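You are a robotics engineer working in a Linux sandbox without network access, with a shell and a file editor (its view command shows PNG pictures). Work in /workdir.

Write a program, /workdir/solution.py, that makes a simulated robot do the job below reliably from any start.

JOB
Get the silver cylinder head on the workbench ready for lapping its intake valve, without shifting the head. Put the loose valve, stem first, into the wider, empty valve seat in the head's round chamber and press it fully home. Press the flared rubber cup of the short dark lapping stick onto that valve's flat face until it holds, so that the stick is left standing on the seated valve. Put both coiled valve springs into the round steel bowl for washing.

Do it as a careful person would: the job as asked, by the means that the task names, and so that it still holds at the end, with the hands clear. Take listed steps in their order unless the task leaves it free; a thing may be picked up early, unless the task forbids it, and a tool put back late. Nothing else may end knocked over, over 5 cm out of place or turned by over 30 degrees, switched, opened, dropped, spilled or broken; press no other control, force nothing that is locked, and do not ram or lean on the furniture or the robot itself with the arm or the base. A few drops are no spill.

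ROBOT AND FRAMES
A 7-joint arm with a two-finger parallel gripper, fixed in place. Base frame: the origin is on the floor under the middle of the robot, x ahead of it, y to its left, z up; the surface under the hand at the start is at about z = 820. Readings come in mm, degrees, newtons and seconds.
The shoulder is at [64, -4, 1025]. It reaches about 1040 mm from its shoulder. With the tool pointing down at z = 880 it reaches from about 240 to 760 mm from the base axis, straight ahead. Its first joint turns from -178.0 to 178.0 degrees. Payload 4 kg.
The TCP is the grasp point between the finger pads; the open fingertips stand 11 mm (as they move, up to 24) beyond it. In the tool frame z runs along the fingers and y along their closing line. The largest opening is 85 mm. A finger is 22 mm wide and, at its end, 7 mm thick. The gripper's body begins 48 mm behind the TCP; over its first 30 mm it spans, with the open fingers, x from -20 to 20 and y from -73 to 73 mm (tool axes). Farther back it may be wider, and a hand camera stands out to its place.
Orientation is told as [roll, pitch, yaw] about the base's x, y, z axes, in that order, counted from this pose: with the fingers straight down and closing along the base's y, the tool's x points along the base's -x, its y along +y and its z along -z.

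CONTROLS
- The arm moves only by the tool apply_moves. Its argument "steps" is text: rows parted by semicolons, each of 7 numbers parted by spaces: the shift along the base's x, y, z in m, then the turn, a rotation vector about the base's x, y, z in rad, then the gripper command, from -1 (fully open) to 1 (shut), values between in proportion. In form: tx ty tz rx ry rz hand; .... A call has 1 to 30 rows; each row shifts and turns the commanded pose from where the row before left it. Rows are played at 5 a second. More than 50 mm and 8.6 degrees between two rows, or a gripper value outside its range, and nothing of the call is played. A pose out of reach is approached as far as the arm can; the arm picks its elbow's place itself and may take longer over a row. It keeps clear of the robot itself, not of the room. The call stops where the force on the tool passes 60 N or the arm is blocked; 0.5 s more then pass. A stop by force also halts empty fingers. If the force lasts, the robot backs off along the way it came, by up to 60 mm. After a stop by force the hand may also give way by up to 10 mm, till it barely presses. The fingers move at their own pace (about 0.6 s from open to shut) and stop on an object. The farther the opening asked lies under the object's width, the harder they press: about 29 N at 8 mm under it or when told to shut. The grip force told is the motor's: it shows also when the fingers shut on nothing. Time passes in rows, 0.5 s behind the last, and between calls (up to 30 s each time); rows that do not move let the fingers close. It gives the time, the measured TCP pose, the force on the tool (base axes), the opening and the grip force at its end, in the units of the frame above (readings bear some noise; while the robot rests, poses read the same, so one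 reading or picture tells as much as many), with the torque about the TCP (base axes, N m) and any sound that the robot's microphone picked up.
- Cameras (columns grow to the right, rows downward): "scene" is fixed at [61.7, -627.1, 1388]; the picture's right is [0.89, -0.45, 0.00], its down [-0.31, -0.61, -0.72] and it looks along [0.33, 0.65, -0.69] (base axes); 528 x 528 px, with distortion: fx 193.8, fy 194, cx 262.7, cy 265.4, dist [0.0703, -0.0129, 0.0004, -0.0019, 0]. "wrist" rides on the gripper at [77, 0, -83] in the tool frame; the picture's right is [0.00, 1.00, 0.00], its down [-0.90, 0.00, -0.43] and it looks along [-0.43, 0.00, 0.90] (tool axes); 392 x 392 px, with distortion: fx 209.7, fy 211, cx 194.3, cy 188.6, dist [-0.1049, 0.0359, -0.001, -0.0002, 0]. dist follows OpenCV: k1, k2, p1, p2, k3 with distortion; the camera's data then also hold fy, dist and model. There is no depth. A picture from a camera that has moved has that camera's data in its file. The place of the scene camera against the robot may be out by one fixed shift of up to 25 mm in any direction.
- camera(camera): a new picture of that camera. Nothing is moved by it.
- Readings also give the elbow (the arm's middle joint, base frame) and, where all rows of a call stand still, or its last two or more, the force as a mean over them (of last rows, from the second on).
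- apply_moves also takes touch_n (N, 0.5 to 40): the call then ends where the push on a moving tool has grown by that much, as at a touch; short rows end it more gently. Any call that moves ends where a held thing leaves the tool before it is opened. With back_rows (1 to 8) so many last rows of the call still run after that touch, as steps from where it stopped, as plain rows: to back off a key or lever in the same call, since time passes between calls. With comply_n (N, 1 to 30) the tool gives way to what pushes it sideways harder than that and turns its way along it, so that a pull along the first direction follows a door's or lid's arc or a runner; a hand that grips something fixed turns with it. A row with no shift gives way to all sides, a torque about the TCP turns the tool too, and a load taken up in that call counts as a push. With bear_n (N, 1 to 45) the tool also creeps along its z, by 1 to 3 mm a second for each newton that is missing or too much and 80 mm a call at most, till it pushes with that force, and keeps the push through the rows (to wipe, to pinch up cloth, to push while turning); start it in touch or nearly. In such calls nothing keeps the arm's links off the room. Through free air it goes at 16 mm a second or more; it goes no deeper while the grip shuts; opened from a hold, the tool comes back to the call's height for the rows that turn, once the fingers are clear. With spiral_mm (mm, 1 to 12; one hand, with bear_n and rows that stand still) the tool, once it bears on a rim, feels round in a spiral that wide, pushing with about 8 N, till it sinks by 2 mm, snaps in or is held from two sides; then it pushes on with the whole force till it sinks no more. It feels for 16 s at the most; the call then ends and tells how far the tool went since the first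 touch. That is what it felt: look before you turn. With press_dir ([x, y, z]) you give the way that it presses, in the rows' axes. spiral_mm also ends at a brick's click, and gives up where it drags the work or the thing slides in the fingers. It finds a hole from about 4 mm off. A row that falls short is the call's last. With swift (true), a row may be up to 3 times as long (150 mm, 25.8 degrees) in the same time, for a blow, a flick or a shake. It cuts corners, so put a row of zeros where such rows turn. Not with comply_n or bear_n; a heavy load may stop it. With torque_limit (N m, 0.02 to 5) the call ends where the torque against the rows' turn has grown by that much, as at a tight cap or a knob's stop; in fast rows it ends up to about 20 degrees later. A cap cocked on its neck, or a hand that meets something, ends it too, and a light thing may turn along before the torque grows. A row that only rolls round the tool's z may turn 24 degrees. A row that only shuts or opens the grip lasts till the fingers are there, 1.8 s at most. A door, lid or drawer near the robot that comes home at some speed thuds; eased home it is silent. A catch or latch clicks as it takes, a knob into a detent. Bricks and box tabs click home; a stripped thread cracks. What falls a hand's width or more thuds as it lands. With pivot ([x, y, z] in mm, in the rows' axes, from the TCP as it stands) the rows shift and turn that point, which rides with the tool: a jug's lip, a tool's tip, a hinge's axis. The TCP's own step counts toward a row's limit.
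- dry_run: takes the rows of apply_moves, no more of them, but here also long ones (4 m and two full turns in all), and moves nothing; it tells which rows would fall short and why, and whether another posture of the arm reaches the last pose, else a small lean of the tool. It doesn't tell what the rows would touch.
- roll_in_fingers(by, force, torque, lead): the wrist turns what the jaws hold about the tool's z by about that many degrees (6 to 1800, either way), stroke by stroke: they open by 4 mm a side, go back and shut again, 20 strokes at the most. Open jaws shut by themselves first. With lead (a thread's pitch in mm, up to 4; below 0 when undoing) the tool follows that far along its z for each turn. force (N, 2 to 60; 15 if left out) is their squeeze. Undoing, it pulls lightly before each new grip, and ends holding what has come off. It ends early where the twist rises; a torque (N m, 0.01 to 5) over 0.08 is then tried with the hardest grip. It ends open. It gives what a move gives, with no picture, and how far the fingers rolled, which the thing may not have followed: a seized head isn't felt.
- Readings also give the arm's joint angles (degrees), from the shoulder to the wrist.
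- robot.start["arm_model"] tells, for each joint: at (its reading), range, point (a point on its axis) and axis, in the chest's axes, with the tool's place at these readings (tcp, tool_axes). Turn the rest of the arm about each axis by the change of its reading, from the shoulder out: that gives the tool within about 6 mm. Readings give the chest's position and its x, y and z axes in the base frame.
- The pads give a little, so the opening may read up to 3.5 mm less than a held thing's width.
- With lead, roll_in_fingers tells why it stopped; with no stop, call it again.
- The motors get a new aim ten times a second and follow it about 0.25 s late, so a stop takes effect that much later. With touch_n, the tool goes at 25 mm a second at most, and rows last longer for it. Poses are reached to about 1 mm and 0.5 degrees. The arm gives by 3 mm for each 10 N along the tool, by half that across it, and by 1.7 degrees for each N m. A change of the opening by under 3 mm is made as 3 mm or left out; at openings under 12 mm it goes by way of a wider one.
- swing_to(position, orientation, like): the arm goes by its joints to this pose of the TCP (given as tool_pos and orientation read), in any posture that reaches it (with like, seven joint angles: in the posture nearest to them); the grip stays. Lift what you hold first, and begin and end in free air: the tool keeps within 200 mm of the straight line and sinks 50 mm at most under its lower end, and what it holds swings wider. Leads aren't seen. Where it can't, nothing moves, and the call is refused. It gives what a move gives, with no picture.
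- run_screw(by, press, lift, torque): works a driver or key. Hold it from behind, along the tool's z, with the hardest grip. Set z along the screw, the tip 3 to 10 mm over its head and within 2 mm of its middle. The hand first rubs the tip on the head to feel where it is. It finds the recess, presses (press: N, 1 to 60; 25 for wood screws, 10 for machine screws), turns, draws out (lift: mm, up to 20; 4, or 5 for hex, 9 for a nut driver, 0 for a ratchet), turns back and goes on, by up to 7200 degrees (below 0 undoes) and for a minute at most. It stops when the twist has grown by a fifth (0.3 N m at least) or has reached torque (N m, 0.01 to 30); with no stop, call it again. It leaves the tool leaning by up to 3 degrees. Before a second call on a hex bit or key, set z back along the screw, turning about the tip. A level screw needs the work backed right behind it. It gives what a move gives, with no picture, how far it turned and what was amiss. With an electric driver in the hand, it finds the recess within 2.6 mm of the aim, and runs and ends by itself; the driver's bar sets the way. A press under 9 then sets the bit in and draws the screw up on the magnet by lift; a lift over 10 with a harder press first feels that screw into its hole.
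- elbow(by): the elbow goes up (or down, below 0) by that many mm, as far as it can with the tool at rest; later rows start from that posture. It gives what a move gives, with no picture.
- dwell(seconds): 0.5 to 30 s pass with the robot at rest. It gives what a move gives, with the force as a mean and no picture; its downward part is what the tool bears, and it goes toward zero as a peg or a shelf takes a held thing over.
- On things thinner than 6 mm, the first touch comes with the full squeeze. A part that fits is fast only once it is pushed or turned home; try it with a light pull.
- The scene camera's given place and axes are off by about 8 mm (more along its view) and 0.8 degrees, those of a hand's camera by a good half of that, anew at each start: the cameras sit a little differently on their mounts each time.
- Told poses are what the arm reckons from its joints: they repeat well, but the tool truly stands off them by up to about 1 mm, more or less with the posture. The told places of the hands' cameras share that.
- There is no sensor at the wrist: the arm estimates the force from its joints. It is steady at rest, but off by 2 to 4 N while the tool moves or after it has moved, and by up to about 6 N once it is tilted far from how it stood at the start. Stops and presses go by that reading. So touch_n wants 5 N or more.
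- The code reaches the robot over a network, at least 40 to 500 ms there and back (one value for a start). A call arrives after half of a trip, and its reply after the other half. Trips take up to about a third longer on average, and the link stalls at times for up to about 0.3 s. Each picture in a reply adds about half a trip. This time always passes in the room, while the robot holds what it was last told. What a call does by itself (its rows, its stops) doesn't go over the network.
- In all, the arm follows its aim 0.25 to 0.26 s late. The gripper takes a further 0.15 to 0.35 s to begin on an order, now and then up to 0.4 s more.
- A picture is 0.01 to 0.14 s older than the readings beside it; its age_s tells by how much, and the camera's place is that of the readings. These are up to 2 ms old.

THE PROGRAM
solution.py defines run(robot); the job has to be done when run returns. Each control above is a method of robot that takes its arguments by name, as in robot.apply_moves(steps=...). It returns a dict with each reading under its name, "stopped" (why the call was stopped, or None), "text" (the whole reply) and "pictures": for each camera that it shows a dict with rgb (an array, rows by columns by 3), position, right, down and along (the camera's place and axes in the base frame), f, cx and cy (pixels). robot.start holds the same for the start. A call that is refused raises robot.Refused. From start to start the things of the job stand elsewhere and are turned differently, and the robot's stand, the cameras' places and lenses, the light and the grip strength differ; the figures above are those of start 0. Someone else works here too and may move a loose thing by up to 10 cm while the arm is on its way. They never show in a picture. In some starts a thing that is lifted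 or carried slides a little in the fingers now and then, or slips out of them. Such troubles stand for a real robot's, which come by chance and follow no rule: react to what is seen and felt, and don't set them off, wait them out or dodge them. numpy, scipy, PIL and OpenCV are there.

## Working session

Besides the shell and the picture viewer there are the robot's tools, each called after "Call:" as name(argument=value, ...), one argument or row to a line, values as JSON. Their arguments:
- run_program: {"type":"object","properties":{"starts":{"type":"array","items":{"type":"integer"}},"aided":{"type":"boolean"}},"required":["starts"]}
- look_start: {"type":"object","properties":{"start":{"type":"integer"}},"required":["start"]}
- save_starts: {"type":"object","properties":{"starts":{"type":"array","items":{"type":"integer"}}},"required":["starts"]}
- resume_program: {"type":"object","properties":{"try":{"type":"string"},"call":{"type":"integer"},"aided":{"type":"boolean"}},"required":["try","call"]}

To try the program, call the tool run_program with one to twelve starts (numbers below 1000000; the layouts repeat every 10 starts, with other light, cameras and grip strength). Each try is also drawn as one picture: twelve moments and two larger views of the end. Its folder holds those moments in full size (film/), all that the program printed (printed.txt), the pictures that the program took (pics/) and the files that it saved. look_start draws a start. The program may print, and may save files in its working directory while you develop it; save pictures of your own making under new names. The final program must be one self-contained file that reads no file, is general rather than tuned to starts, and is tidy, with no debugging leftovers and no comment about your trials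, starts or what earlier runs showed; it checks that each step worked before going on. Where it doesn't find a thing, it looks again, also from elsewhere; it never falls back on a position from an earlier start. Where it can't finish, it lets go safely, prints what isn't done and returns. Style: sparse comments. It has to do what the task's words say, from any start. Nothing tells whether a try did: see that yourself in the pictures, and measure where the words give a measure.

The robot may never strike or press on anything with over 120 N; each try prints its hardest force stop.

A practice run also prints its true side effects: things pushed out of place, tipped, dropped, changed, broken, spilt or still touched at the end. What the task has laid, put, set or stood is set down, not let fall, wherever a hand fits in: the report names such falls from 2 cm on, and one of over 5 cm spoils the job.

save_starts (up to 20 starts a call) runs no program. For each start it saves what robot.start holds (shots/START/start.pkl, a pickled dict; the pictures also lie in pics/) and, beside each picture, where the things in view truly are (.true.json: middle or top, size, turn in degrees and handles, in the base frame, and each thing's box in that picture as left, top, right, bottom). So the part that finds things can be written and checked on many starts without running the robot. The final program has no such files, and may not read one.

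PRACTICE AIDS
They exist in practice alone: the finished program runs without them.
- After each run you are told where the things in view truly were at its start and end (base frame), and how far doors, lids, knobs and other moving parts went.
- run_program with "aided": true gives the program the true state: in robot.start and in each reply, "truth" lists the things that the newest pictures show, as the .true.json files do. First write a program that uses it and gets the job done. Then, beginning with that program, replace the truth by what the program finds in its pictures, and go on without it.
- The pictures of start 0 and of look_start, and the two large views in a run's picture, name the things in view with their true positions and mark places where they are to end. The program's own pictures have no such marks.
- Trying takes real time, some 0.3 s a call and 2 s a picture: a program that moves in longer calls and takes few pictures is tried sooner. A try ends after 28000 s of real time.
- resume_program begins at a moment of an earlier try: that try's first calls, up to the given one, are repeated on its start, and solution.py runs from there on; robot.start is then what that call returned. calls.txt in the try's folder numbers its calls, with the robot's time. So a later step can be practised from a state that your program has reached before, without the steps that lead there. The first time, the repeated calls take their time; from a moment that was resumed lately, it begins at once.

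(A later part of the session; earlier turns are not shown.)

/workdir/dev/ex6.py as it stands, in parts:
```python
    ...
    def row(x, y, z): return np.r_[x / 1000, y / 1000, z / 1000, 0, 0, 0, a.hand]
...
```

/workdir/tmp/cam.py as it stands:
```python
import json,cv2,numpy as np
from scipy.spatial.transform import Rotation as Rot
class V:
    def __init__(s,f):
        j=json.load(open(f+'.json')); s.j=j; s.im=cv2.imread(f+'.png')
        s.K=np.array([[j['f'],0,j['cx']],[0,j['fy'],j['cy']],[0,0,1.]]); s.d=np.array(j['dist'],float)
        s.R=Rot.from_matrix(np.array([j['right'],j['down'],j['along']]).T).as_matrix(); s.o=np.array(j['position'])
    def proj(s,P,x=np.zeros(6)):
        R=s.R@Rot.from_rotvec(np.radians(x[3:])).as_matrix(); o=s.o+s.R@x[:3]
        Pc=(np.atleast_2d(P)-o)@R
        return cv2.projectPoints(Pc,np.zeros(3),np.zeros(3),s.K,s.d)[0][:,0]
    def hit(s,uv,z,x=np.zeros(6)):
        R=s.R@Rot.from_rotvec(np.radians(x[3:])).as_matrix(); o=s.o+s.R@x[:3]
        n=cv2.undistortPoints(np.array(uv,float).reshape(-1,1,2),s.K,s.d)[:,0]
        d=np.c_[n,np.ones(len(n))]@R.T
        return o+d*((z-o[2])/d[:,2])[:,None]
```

```bash
cd /workdir; cat > dev/data.py <<'EOF'
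import json,glob,cv2,numpy as np
def pic(f):
    j=json.load(open(f[:-4]+'.json')); j['rgb']=cv2.imread(f)[...,::-1].copy(); return j
def load(d):
    L=json.load(open(d+'/log.json')); fs=sorted(glob.glob(d+'/pics/*wrist.png')); known={}
    for e,f in zip(L,fs):
        e['f']=f; e['pic']=pic(f); cur={}
        for t in e['truth'] or []: cur.setdefault(t['name'],[]).append(t)
        known={**known,**cur}; e['T']=known; e['cur']=cur
    return L
RUNS=sorted(glob.glob('/workdir/runs/01[67]_start*'))
EOF
cat > tmp/t.py <<'EOF'
exec(open('tmp/cam.py').read()); exec(open('dev/data.py').read())
rows=[]
for d in RUNS:
    L=load(d); T=[e for e in L if e['tag']=='valve far'][0]['T']; row=[]
    for n in ('intake valve','lapping stick','valve spring'):
        c=T[n][0]['centre']; got=[]
        for e in L:
            if e['tag']!='survey': continue
            v=V(e['f'][:-4]); uv=v.proj(np.array(c))[0]
            if 10<uv[0]<382 and 5<uv[1]<240: got.append(cv2.resize(cv2.getRectSubPix(v.im,(56,56),(float(uv[0]),float(uv[1]))),(140,140),interpolation=cv2.INTER_CUBIC))
        got=(got+[np.zeros((140,140,3),np.uint8)]*3)[:3 if n!='valve spring' else 2]; row+=got
    for t in ('valve pre','valve high','valve over'):
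        e=[e for e in L if e['tag']==t][0]
        row.append(cv2.resize(cv2.imread(e['f'])[105:255,120:270],(140,140),interpolation=cv2.INTER_CUBIC))
    rows.append(np.hstack(row))
cv2.imwrite('tmp/a.png',np.vstack(rows))
EOF
python3 tmp/t.py
```

```text
(no output)
```

View /workdir/tmp/a.png

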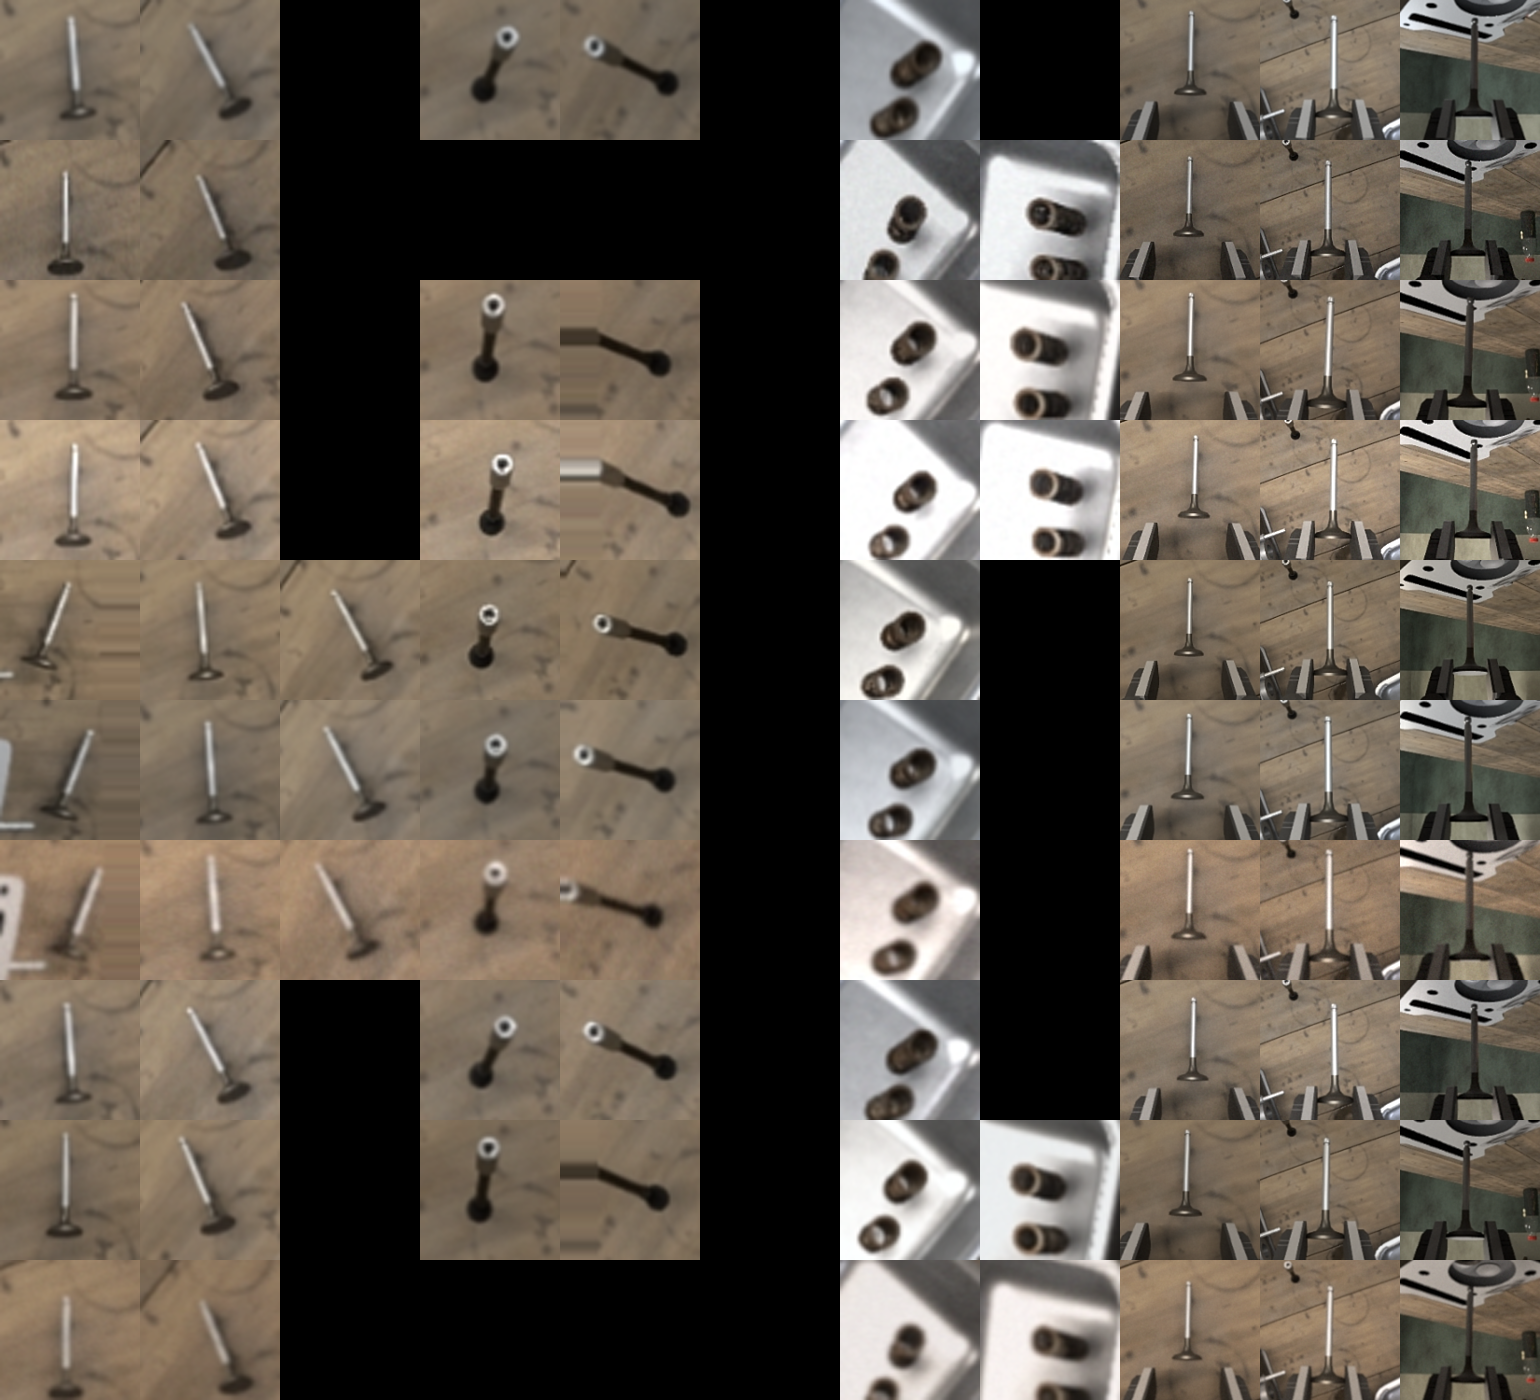

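```bash
cd /workdir
cat > tmp/t.py <<'EOF'
exec(open('tmp/cam.py').read()); exec(open('dev/data.py').read())
from scipy.optimize import least_squares
def Rz(a): return Rot.from_euler('z',a,degrees=True).as_matrix()
def blob(g,uv,r):
    Y,X=np.mgrid[:392,:392]
    for it in range(6):
        d=np.hypot(X-uv[0],Y-uv[1])
        lo=np.percentile(g[d<r*1.2],10); hi=np.percentile(g[(d>r*1.2)&(d<r*1.6)],40)
        w=np.clip(((lo+hi)/2-g)/(hi-lo)*2+.5,0,1)*(d<r*1.5)
        uv=((w*X).sum()/w.sum(),(w*Y).sum()/w.sum())
    return np.array(uv)
H0=np.array([[28.8,-32.7,0],[-29.4,-32.2,0],[31.3,26.6,0],[-32.4,27.6,0]])
acc=[];CAL={}
for d in RUNS:
    L=[e for e in load(d) if e['tag']=='head']; t=L[0]['T']['cylinder head'][0]
    R=Rz(t['yaw']+180); c=np.array(t['centre'])+R@[-11,4.8,45]
    vs=[V(e['f'][:-4]) for e in L]; obs=[]
    for i,v in enumerate(vs):
        g=cv2.cvtColor(v.im,6).astype(float)
        for j,h in enumerate(H0):
            p=c+R@h; r=4.25*210/np.linalg.norm(p-v.o); obs.append((i,j,blob(g,blob(g,v.proj(p)[0],r*1.5),r)))
    def res(x):
        Q=x[6:14].reshape(-1,2)
        return np.concatenate([vs[i].proj(np.r_[Q[j],x[14]],x[:6])[0]-uv for i,j,uv in obs]+[x[:3]/10,x[3:6]/1])
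    s=least_squares(res,np.r_[np.zeros(6),(c+H0@R.T)[:,:2].ravel(),910],loss='soft_l1',f_scale=.4)
    Q=(np.c_[s.x[6:14].reshape(-1,2),np.ones(4)*s.x[14]]-c)@R
    print(d[-7:],np.round(s.x[:6],2),np.round(Q[:,:2].ravel(),1),round(s.x[14],1),round(np.median(np.abs(s.fun)),2))
    CAL[d]=s.x[:6].tolist()
    sh=Q.mean(0)-H0.mean(0); sh[2]=Q[0,2]
    k=5; U,W=np.meshgrid(np.arange(-90,110,1/k),np.arange(100,-105,-1/k))
    P=c+(np.c_[U.ravel(),W.ravel(),0*U.ravel()]+sh)@R.T
    for v in vs[:2]:
        uv=v.proj(P,s.x[:6]).reshape(*U.shape,2).astype(np.float32); acc.append(cv2.remap(v.im,uv[...,0],uv[...,1],cv2.INTER_CUBIC))
json.dump(CAL,open('tmp/cal0.json','w'))
im=np.median(acc[::2],0).astype(np.uint8)
for u in range(-80,101,10):
    for w in range(-100,101,10): cv2.drawMarker(im,(int((u+90)*k),int((100-w)*k)),(0,0,255) if u%50==0 and w%50==0 else (255,120,0),0,7 if u%50==0 and w%50==0 else 3)
cv2.imwrite('tmp/a.png',im)
EOF
python3 tmp/t.py
```

```text
_start0 [-2.31  1.44  0.1  -0.08 -0.1  -0.03] [ 31.1 -32.9 -28.5 -32.8  33.2  27.6 -31.4  27.7] 909.3 0.08
_start3 [ 0.98  1.62 -3.43  0.49  0.02 -0.04] [ 29.1 -31.5 -28.8 -31.4  31.1  27.5 -31.7  27.5] 909.6 0.13
start21 [ 2.19 -3.45  5.42 -0.02 -0.21  0.07] [ 31.9 -34.3 -28.3 -34.3  33.9  26.9 -31.3  26.8] 910.2 0.15
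start22 [-1.61  1.21 -0.35  0.18  0.06 -0.05] [ 28.3 -33.6 -30.6 -33.1  30.9  26.3 -33.   26.9] 908.4 0.12
start24 [ -0.79   1.05 -10.32  -0.18   0.36  -0.02] [ 29.3 -32.8 -29.  -33.1  30.9  26.4 -32.1  26.1] 909.2 0.14
start25 [ 0.4  -0.22  3.17  0.01  0.05 -0.1 ] [ 29.3 -33.1 -30.1 -33.2  31.3  27.1 -33.1  27.3] 909.1 0.06
start26 [-0.31  1.93 11.38  0.5   0.22 -0.13] [ 30.  -33.2 -29.8 -33.4  31.7  27.5 -32.9  27.3] 909.8 0.12
start27 [-3.98 -3.02 -1.16 -0.25  0.26 -0.1 ] [ 30.  -32.6 -28.7 -32.7  31.9  27.  -31.7  26.9] 909.4 0.11
start29 [ 2.63  2.76  3.28  0.42  0.26 -0.03] [ 30.1 -32.9 -29.1 -32.8  32.2  27.4 -32.   27.5] 909.1 0.17
start33 [ 1.57 -2.73 -5.55  0.38 -0.17 -0.07] [ 29.5 -31.3 -28.2 -31.1  31.6  27.4 -30.9  27.6] 909.4 0.11
```

View /workdir/tmp/a.png

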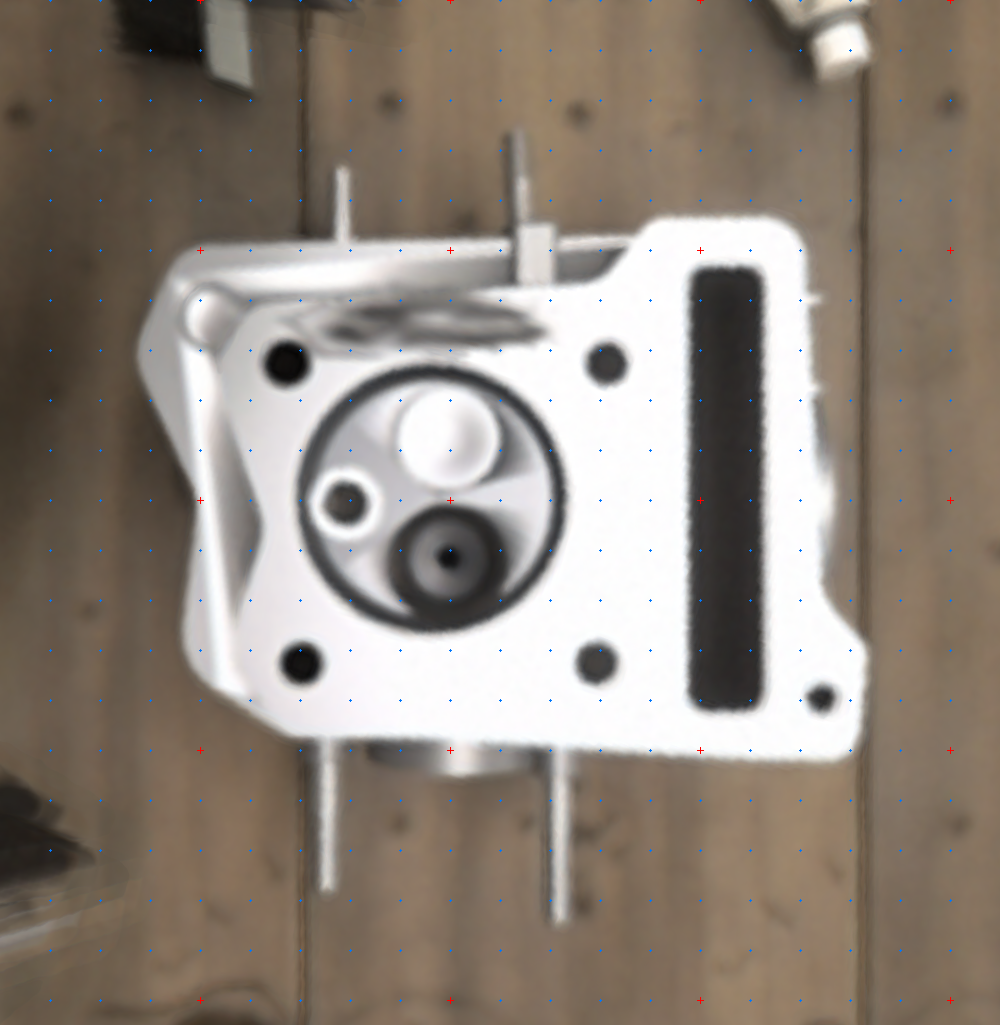

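```bash
cd /workdir && ls && cat dev/base.py && cat dev/data.py && cat tmp/cam.py
```

```text
dev
pics
runs
shots
solution.py
start0
tmp
import numpy as np
import cv2
from scipy.spatial.transform import Rotation as Rot

DOWN = np.diag([-1.0, 1.0, -1.0])
Z = np.array([0.0, 0.0, 1.0])


def unit(v):
    v = np.asarray(v, float)
    return v / np.linalg.norm(v)


def turn(axis, deg):
    return Rot.from_rotvec(unit(axis) * np.radians(deg)).as_matrix()


def tool_axes(yaw, lean=0.0):
    """Fingers down, turned by yaw; lean > 0 swings the fingertips away from the camera's side."""
    return turn(Z, yaw) @ turn([0, 1, 0], -lean) @ DOWN


class Arm:
    def __init__(self, robot):
        self.robot = robot
        self.hand = -1.0
        self.take(robot.start)

    def take(self, r):
        self.r = r
        self.p = np.array(r["tool_pos"], float)
        self.R = Rot.from_euler("xyz", r["orientation"], degrees=True).as_matrix() @ DOWN
        return r

    def rows(self, p, R, step=45.0, ang=8.0):
        d = np.asarray(p, float) - self.p
        w = Rot.from_matrix(R @ self.R.T).as_rotvec()
        n = int(max(1, np.ceil(np.linalg.norm(d) / step), np.ceil(np.degrees(np.linalg.norm(w)) / ang)))
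        return [np.r_[d / n / 1000, w / n, self.hand]] * n

    def play(self, rows, **kw):
        for i in range(0, len(rows), 30):
            r = self.take(self.robot.apply_moves(steps=";".join(" ".join("%.6f" % v for v in x) for x in rows[i:i + 30]), **kw))
            if r["stopped"]:
                break
        return r

    def go(self, p, R=None, step=45.0, **kw):
        return self.play(self.rows(p, self.R if R is None else R, step), **kw)

    def grip(self, gap, n=4):
        self.hand = float(np.clip(1 - 2 * gap / 85.0, -1, 1))
        return self.play([np.r_[np.zeros(6), self.hand]] * n)


class Kin:
    """The arm's kinematics, from the model given at the start."""

    def __init__(self, start):
        m = start["arm_model"]
        C = np.array(start["chest axes"], float).T
        o = np.array(start["chest position"], float)
        self.q0 = np.array(m["at"], float)
        self.lo, self.hi = np.array(m["range"], float).T
        self.pts = np.array(m["point"], float) @ C.T + o
        self.axes = np.array([unit(C @ a) for a in np.array(m["axis"], float)])
        self.tcp = C @ np.array(m["tcp"], float) + o
        self.R0 = Rot.from_matrix(C @ np.array(m["tool_axes"], float).T).as_matrix()

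    def fk(self, q):
        turns = Rot.from_rotvec(self.axes * np.radians(np.asarray(q) - self.q0)[:, None]).as_matrix()
        R, t, pts, axes = np.eye(3), np.zeros(3), [], []
        for T, c, a in zip(turns, self.pts, self.axes):
            pts.append(R @ c + t)
            axes.append(R @ a)
            t = t + R @ (c - T @ c)
            R = R @ T
        return R @ self.tcp + t, R @ self.R0, np.array(pts), np.array(axes)

    def ik(self, p, R, q, rest=None, steps=60):
        """Joint angles near q for the pose, drawn toward rest; None if out of reach."""
        q = np.clip(np.array(q, float), self.lo, self.hi)
        for i in range(steps):
            pc, Rc, pts, axes = self.fk(q)
            e = np.r_[(p - pc) / 300, Rot.from_matrix(R @ Rc.T).as_rotvec()]
            if np.linalg.norm(e) < 1e-3 and (rest is None or i > 12):
                return q
            J = np.vstack([np.cross(axes, pc - pts).T / 300, axes.T])
            Ji = J.T @ np.linalg.inv(J @ J.T + 1e-3 * np.eye(6))
            dq = Ji @ e
            if rest is not None and i < 12:
                dq += (np.eye(7) - Ji @ J) @ (np.radians(rest - q) * np.array([0, 0, .5, 0, .1, 0, 0]))
            q = np.clip(q + np.degrees(dq / max(1, np.abs(dq).max() / 0.4)), self.lo, self.hi)
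        return None

    def margin(self, q):
        return float(np.min(np.minimum(q - self.lo, self.hi - q)))

    def posture(self, p, R):
        """An elbow-up posture for the pose, as far from the joints' ends as can be found."""
        az = np.degrees(np.arctan2(p[1], p[0] - 60))
        best = None
        for q5, q6 in ((0, 70), (0, -40), (90, 70), (-90, 70)):
            q = np.array([az, 40, 0, 70, q5, q6, 0.0])
            _, Rc, _, axes = self.fk(q)
            x = R[:, 0]
            q[6] = np.degrees(np.arctan2(np.cross(Rc[:, 0], x) @ axes[6], Rc[:, 0] @ x))
            s = self.ik(p, R, q, rest=q * [1, 1, 0, 1, 1, 1, 1])
            if s is not None and (best is None or self.margin(s) > self.margin(best) + 10):
                best = s
        return best


def euler(R):
    return [float(v) for v in Rot.from_matrix(R @ DOWN.T).as_euler("xyz", degrees=True)]
import json,glob,cv2,numpy as np
def pic(f):
    j=json.load(open(f[:-4]+'.json')); j['rgb']=cv2.imread(f)[...,::-1].copy(); return j
def load(d):
    L=json.load(open(d+'/log.json')); fs=sorted(glob.glob(d+'/pics/*wrist.png')); known={}
    for e,f in zip(L,fs):
        e['f']=f; e['pic']=pic(f); cur={}
        for t in e['truth'] or []: cur.setdefault(t['name'],[]).append(t)
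        known={**known,**cur}; e['T']=known; e['cur']=cur
    return L
RUNS=sorted(glob.glob('/workdir/runs/01[67]_start*'))
import json,cv2,numpy as np
from scipy.spatial.transform import Rotation as Rot
class V:
    def __init__(s,f):
        j=json.load(open(f+'.json')); s.j=j; s.im=cv2.imread(f+'.png')
        s.K=np.array([[j['f'],0,j['cx']],[0,j['fy'],j['cy']],[0,0,1.]]); s.d=np.array(j['dist'],float)
        s.R=Rot.from_matrix(np.array([j['right'],j['down'],j['along']]).T).as_matrix(); s.o=np.array(j['position'])
    def proj(s,P,x=np.zeros(6)):
        R=s.R@Rot.from_rotvec(np.radians(x[3:])).as_matrix(); o=s.o+s.R@x[:3]
        Pc=(np.atleast_2d(P)-o)@R
        return cv2.projectPoints(Pc,np.zeros(3),np.zeros(3),s.K,s.d)[0][:,0]
    def hit(s,uv,z,x=np.zeros(6)):
        R=s.R@Rot.from_rotvec(np.radians(x[3:])).as_matrix(); o=s.o+s.R@x[:3]
        n=cv2.undistortPoints(np.array(uv,float).reshape(-1,1,2),s.K,s.d)[:,0]
        d=np.c_[n,np.ones(len(n))]@R.T
        return o+d*((z-o[2])/d[:,2])[:,None]
```

```bash
cd /workdir && cat dev/dbg.py dev/ex6.py dev/tags.py dev/sheet.py dev/crop.py; ls runs; ls shots; ls tmp | head -100
```

```text
class Dbg:
    def __init__(s, robot, names=('intake valve',)):
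        s.robot = robot; s.a = Arm(robot); s.k = None; s.names = names
        if 'arm_model' in robot.start: s.k = Kin(robot.start)
    def say(s, tag):
        r = s.a.r
        print(tag, r['t'], r['tool_pos'], r['orientation'], 'F', r['ft_force'], 'gap', r['finger_gap'], r['gripper_force'], [l[:150] for l in r['text'].split('\n') if not l.startswith(('t:','tool_pos','orient','ft_','finger','gripper_f','joint','elbow','chest'))])
    def swing(s, p, R):
        q = s.k.posture(np.array(p, float), R)
        s.a.take(s.robot.swing_to(position=[float(v) for v in p], orientation=euler(R), like=[float(v) for v in q]))
    def pic(s):
        r = s.robot.camera(camera='wrist'); out = {}
        for t in r.get('truth') or []:
            out[t['name']] = t
            if t['name'] in s.names: print('     ', t['name'], t['centre'], t['yaw'], t['tilt'], t['foot_top_z'])
        return out
import json
def run(robot):
    d = Dbg(robot); a = d.a; k = d.k
    T = {}; log = []
    def note(r, tag):
        cur = {}
        for t in r.get('truth') or []:
            cur.setdefault(t['name'], []).append(t)
        for n, ts in cur.items():
            if n == 'valve spring':
                old = T.get(n, [])
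                T[n] = ts if len(ts) == 2 or len(old) < 2 else [min(old, key=lambda o: np.linalg.norm(np.subtract(o['centre'], ts[0]['centre']))) and ts[0], max(old, key=lambda o: np.linalg.norm(np.subtract(o['centre'], ts[0]['centre'])))]
            else: T[n] = ts
        log.append(dict(tag=tag, p=a.p.tolist(), gap=a.r['finger_gap'], t=a.r['t'], truth=r.get('truth')))
    def pic(tag):
        r = robot.camera(camera='wrist'); note(r, tag)
        json.dump(log, open('log.json', 'w'))
    def c(n, i=0): return np.array(T[n][i]['centre'])
    def azim(p): return np.degrees(np.arctan2(p[1], p[0] - 60))
    def go(p, R=None, **kw):
        r = a.go(p, R, **kw)
        if 'out of reach' in r['text'] or 'heard' in r['text'] or (r['stopped'] and ('touch_n' not in kw or 'changed' not in r['text'])): d.say('!!')
        return r
    def view(target, dist, yaw, lean, tag):
        R = tool_axes(yaw, lean)
        p = np.array(target) - R @ np.array([-0.431, 0, 0.902]) * dist - R @ np.array([77, 0, -83.0])
        go(p, R); pic(tag)
    def up(z=1030): go([a.p[0], a.p[1], max(a.p[2], z)])
    def row(x, y, z): return np.r_[x / 1000, y / 1000, z / 1000, 0, 0, 0, a.hand]
    note(robot.start, 'start')
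    sc = robot.start['pictures']['scene']['position']
    first = True
    for az in (25, 0, -25, -50):
        R = tool_axes(az + 180, -15)
        p = np.array([60, 0, 1200.0]) + 580 * turn(Z, az)[:, 0] - R @ np.array([77, 0, -83.0])
        if np.linalg.norm(p + [0, 0, 200] - sc) < 280: continue
        if first: d.swing(p, R); first = False
        else: go(p, R)
        pic('survey')
    h = c('cylinder head'); hy = T['cylinder head'][0]['yaw']
    guide = h + turn(Z, hy + 180) @ [-11.2, -8.2, 0]; guide[2] = 910
    ch = h + turn(Z, hy + 180) @ [-11.2, 5, 0]; ch[2] = 910
    az = azim(h)
    go([ch[0], ch[1], 1060], tool_axes(az + 180, -20))
    for dist, yaw, lean in ((230, 180, -25), (170, 180, -40), (170, 100, -20), (170, 260, -20), (170, 180, 0)):
        view(ch, dist, az + yaw, lean, 'head')
    up()
    # valve
    yaw = hy + 180 - 20
    v = c('intake valve'); view(v, 260, yaw + 180, -25, 'valve far'); v = c('intake valve')
    a.grip(45)
    view(v, 190, yaw + 180, -25, 'valve near'); v = c('intake valve')
    u = turn(Z, yaw) @ np.array([np.cos(np.radians(8.4)), 0, -np.sin(np.radians(8.4))])
    rim = v + [0, 0, .4] - 33 * u
    R = tool_axes(yaw + 180, -27); tcp = rim - R[:, 2] * 18.5
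    go(tcp - R[:, 2] * 30, R); pic('valve pre')
    if np.linalg.norm(c('intake valve') - v) > 5:
        print('valve moved', v, T['intake valve']); tcp = tcp + c('intake valve') - v; go(tcp + [0, 0, 70], R); pic('valve pre')
    go(tcp, R, step=10); pic('valve at'); a.grip(0); pic('valve gripped')
    go(a.p + [0, 0, 40], step=20); pic('valve lifted'); up(1060); pic('valve high')
    R2 = tool_axes(az + 60, 54.6)
    def at(z): return np.array([guide[0], guide[1], z]) - R2[:, 2] * 18.5
    d.swing(at(1050), R2); pic('valve swung')
    go(at(995), R2); pic('valve over')
    if a.r['finger_gap'] > 20:
        go(at(965), R2, step=15); pic('valve in port')
        cur = np.zeros(2); e = c('intake valve')[:2] - guide[:2]
        if np.linalg.norm(e) < 6: a.play([row(-e[0], -e[1], 0)])
        go([a.p[0], a.p[1], a.p[2] - 25], touch_n=5, step=3); pic('valve floor')
        if a.r['stopped']:
            z0 = a.p[2]
            pts = sorted([(1.2 * (i + j / 2), 1.04 * j) for i in range(-4, 5) for j in range(-4, 5)], key=lambda p: np.hypot(*p))[1:37]
            a.play([row(0, 0, -2)])
            for n, q in enumerate(pts):
                dx, dy = np.array(q) - cur; cur = np.array(q)
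                a.play([row(0, 0, 4), row(0, 0, 0), row(dx, dy, 0), row(0, 0, 0), row(0, 0, -2), row(0, 0, -2), row(0, 0, 0)])
                if a.p[2] < z0 - 1.2: break
            print('pecks', n + 1, cur)
        go([a.p[0], a.p[1], at(925)[2]], touch_n=6, step=3); pic('valve in guide')
    a.grip(36); go(a.p - a.R[:, 2] * 40); pic('released'); up(1050)
    R3 = tool_axes(az + 180, 0)
    d.swing(guide + [0, 0, 140], R3); a.grip(60)
    view(ch, 170, az + 180, -25, 'seated')
    go(guide + [0, 0, 60], R3); a.grip(0); pic('press pre')
    go(guide + [0, 0, 5], R3, touch_n=6, step=4)
    go(guide + [0, 0, 120], R3); a.grip(40); pic('pressed')
    # stick
    s = c('lapping stick') if 'lapping stick' in T else h + turn(Z, hy + 180) @ [166, -145, -12]
    sa = azim(s); R = tool_axes(sa + 180, -25); o = -R[:, 2] * 12
    view(s, 260, sa + 180, -45, 'stick far'); s = c('lapping stick')
    view(s, 190, sa + 180, -45, 'stick near'); s = c('lapping stick')
    go(s + o + [0, 0, 70], R); pic('stick pre'); s2 = c('lapping stick')
    if np.linalg.norm(s2 - s) > 5:
        print('stick moved', s, s2); s = s2; go(s + o + [0, 0, 70], R); pic('stick pre')
    go(s + o + [0, 0, 23], R, step=15); pic('stick at'); a.grip(0); pic('stick gripped')
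    go(s + o + [0, 0, 60], R, step=20); pic('stick lifted')
    go(s + o + [0, 0, 135], R); pic('stick high')
    go(guide + o + [0, 0, 78], R); pic('stick over')
    go(guide + o + [0, 0, 56], R); pic('stick low')
    go(guide + o + [0, 0, 38], R, touch_n=8, step=3); pic('stick on')
    a.grip(40); go(a.p + [0, 0, 80]); pic('stick left')
    b = c('steel wash bowl')
    done = []
    for i in range(2):
        def near():
            return min((np.array(t['centre']) for t in T['valve spring']), key=lambda p: -np.linalg.norm(p - c('steel wash bowl')))
        s = near(); sa = azim(s)
        R = tool_axes(hy + 180 + 110 + (0 if abs((hy + 290 - sa) % 360 - 180) < 90 else 180), -10); o = -R[:, 2] * 12
        up(1050); go([s[0], s[1], 1050] + o * 8, tool_axes(sa + 180, -25))
        view(s, 260, sa + 180, -45, 'spring far'); s = near()
        view(s, 190, sa + 180, -25, 'spring near'); s = near()
        go(s + o + [0, 0, 55], R); pic('spring pre'); s2 = near()
        if np.linalg.norm(s2 - s) > 5:
            print('spring moved', s, s2); s = s2; go(s + o + [0, 0, 55], R); pic('spring pre')
        go(s + o + [0, 0, 8], R, step=15); pic('spring at'); a.grip(0); pic('spring gripped')
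        go(s + o + [0, 0, 90], R, step=25); pic('spring lifted')
        b = c('steel wash bowl') + R[:, 0] * [1, 1, 0] * (22 if i else -22)
        go(b + o + [0, 0, 80], R, step=30); pic('spring over')
        b = c('steel wash bowl') + R[:, 0] * [1, 1, 0] * (22 if i else -22)
        go(b + o + [0, 0, 15], R, step=20); go(b + o + [0, 0, -10], R, touch_n=5, step=3); pic('spring set')
        a.grip(36); go(a.p + [0, 0, 90]); pic('spring left')
    up(1050); view(c('steel wash bowl'), 260, azim(b) + 180, -10, 'end')
    last = {}
    for e in log:
        for t in e['truth'] or []:
            if t['name'] in ('intake valve', 'lapping stick', 'steel wash bowl', 'cylinder head', 'steel valve tray'):
                key = (t['centre'], t['tilt'])
                if t['name'] in last and np.abs(np.subtract(last[t['name']][0], key[0])).max() > 1.5 and t['name'].split()[-1] not in e['tag']: print('moved', e['tag'], t['name'], last[t['name']], key)
                last[t['name']] = key
import json,sys,glob,cv2,numpy as np
out,cols,size=sys.argv[1],int(sys.argv[2]),int(sys.argv[3]); tags=sys.argv[4].split(',')
ims=[]
for d in sys.argv[5:]:
    L=json.load(open(d+'/log.json')); fs=sorted(glob.glob(d+'/pics/*wrist.png'))
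    for e,f in zip(L,fs):
        if e['tag'] in tags:
            i=cv2.resize(cv2.imread(f),(size,size),interpolation=cv2.INTER_CUBIC); cv2.putText(i,d.split('/')[-1]+' '+f[-13:-10]+' '+e['tag'],(3,14),0,0.45,(0,255,255),1); ims.append(i)
while len(ims)%cols: ims.append(np.zeros_like(ims[0]))
cv2.imwrite(out,np.vstack([np.hstack(ims[i:i+cols]) for i in range(0,len(ims),cols)]))
import sys,cv2,numpy as np
out,cols,size=sys.argv[1],int(sys.argv[2]),int(sys.argv[3])
ims=[]
for f in sys.argv[4:]:
    i=cv2.imread(f); i=cv2.resize(i,(size,size),interpolation=cv2.INTER_CUBIC)
    cv2.putText(i,f.split('/')[-1][:-4],(3,14),0,0.5,(0,255,255),1); ims.append(i)
while len(ims)%cols: ims.append(np.zeros_like(ims[0]))
cv2.imwrite(out,np.vstack([np.hstack(ims[i:i+cols]) for i in range(0,len(ims),cols)]))
import sys,cv2,numpy as np
out,cols,size,x0,y0,w=sys.argv[1],*map(int,sys.argv[2:7])
ims=[]
for f in sys.argv[7:]:
    i=cv2.imread(f)[y0:y0+w,x0:x0+w]; i=cv2.resize(i,(size,size),interpolation=cv2.INTER_CUBIC)
    cv2.putText(i,f.split('/')[-1][:-4],(3,14),0,0.5,(0,255,255),1); ims.append(i)
while len(ims)%cols: ims.append(np.zeros_like(ims[0]))
cv2.imwrite(out,np.vstack([np.hstack(ims[i:i+cols]) for i in range(0,len(ims),cols)]))
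002_start1
003_start8
004_start8
005_start8
006_start8
007_start8
008_start17
009_start8
010_start8
011_start8
012_start8
013_start8
014_start8
015_start8
016_start0
016_start3
017_start21
017_start22
017_start24
017_start25
017_start26
017_start27
017_start29
017_start33
0
1
10
11
12
13
14
15
16
17
18
19
2
3
4
5
6
7
8
9
a.png
b.png
cal0.json
cam.py
scenes0.png
scenes1.png
t.py
wrists.png
```

```bash
cd /workdir && python dev/tags.py tmp/a.png 5 392 'start,survey' runs/016_start0 runs/016_start3 runs/017_start21 runs/017_start25 && python dev/tags.py tmp/b.png 5 392 'head' runs/016_start0 runs/016_start3 runs/017_start21 runs/017_start25
```

```text
(no output)
```

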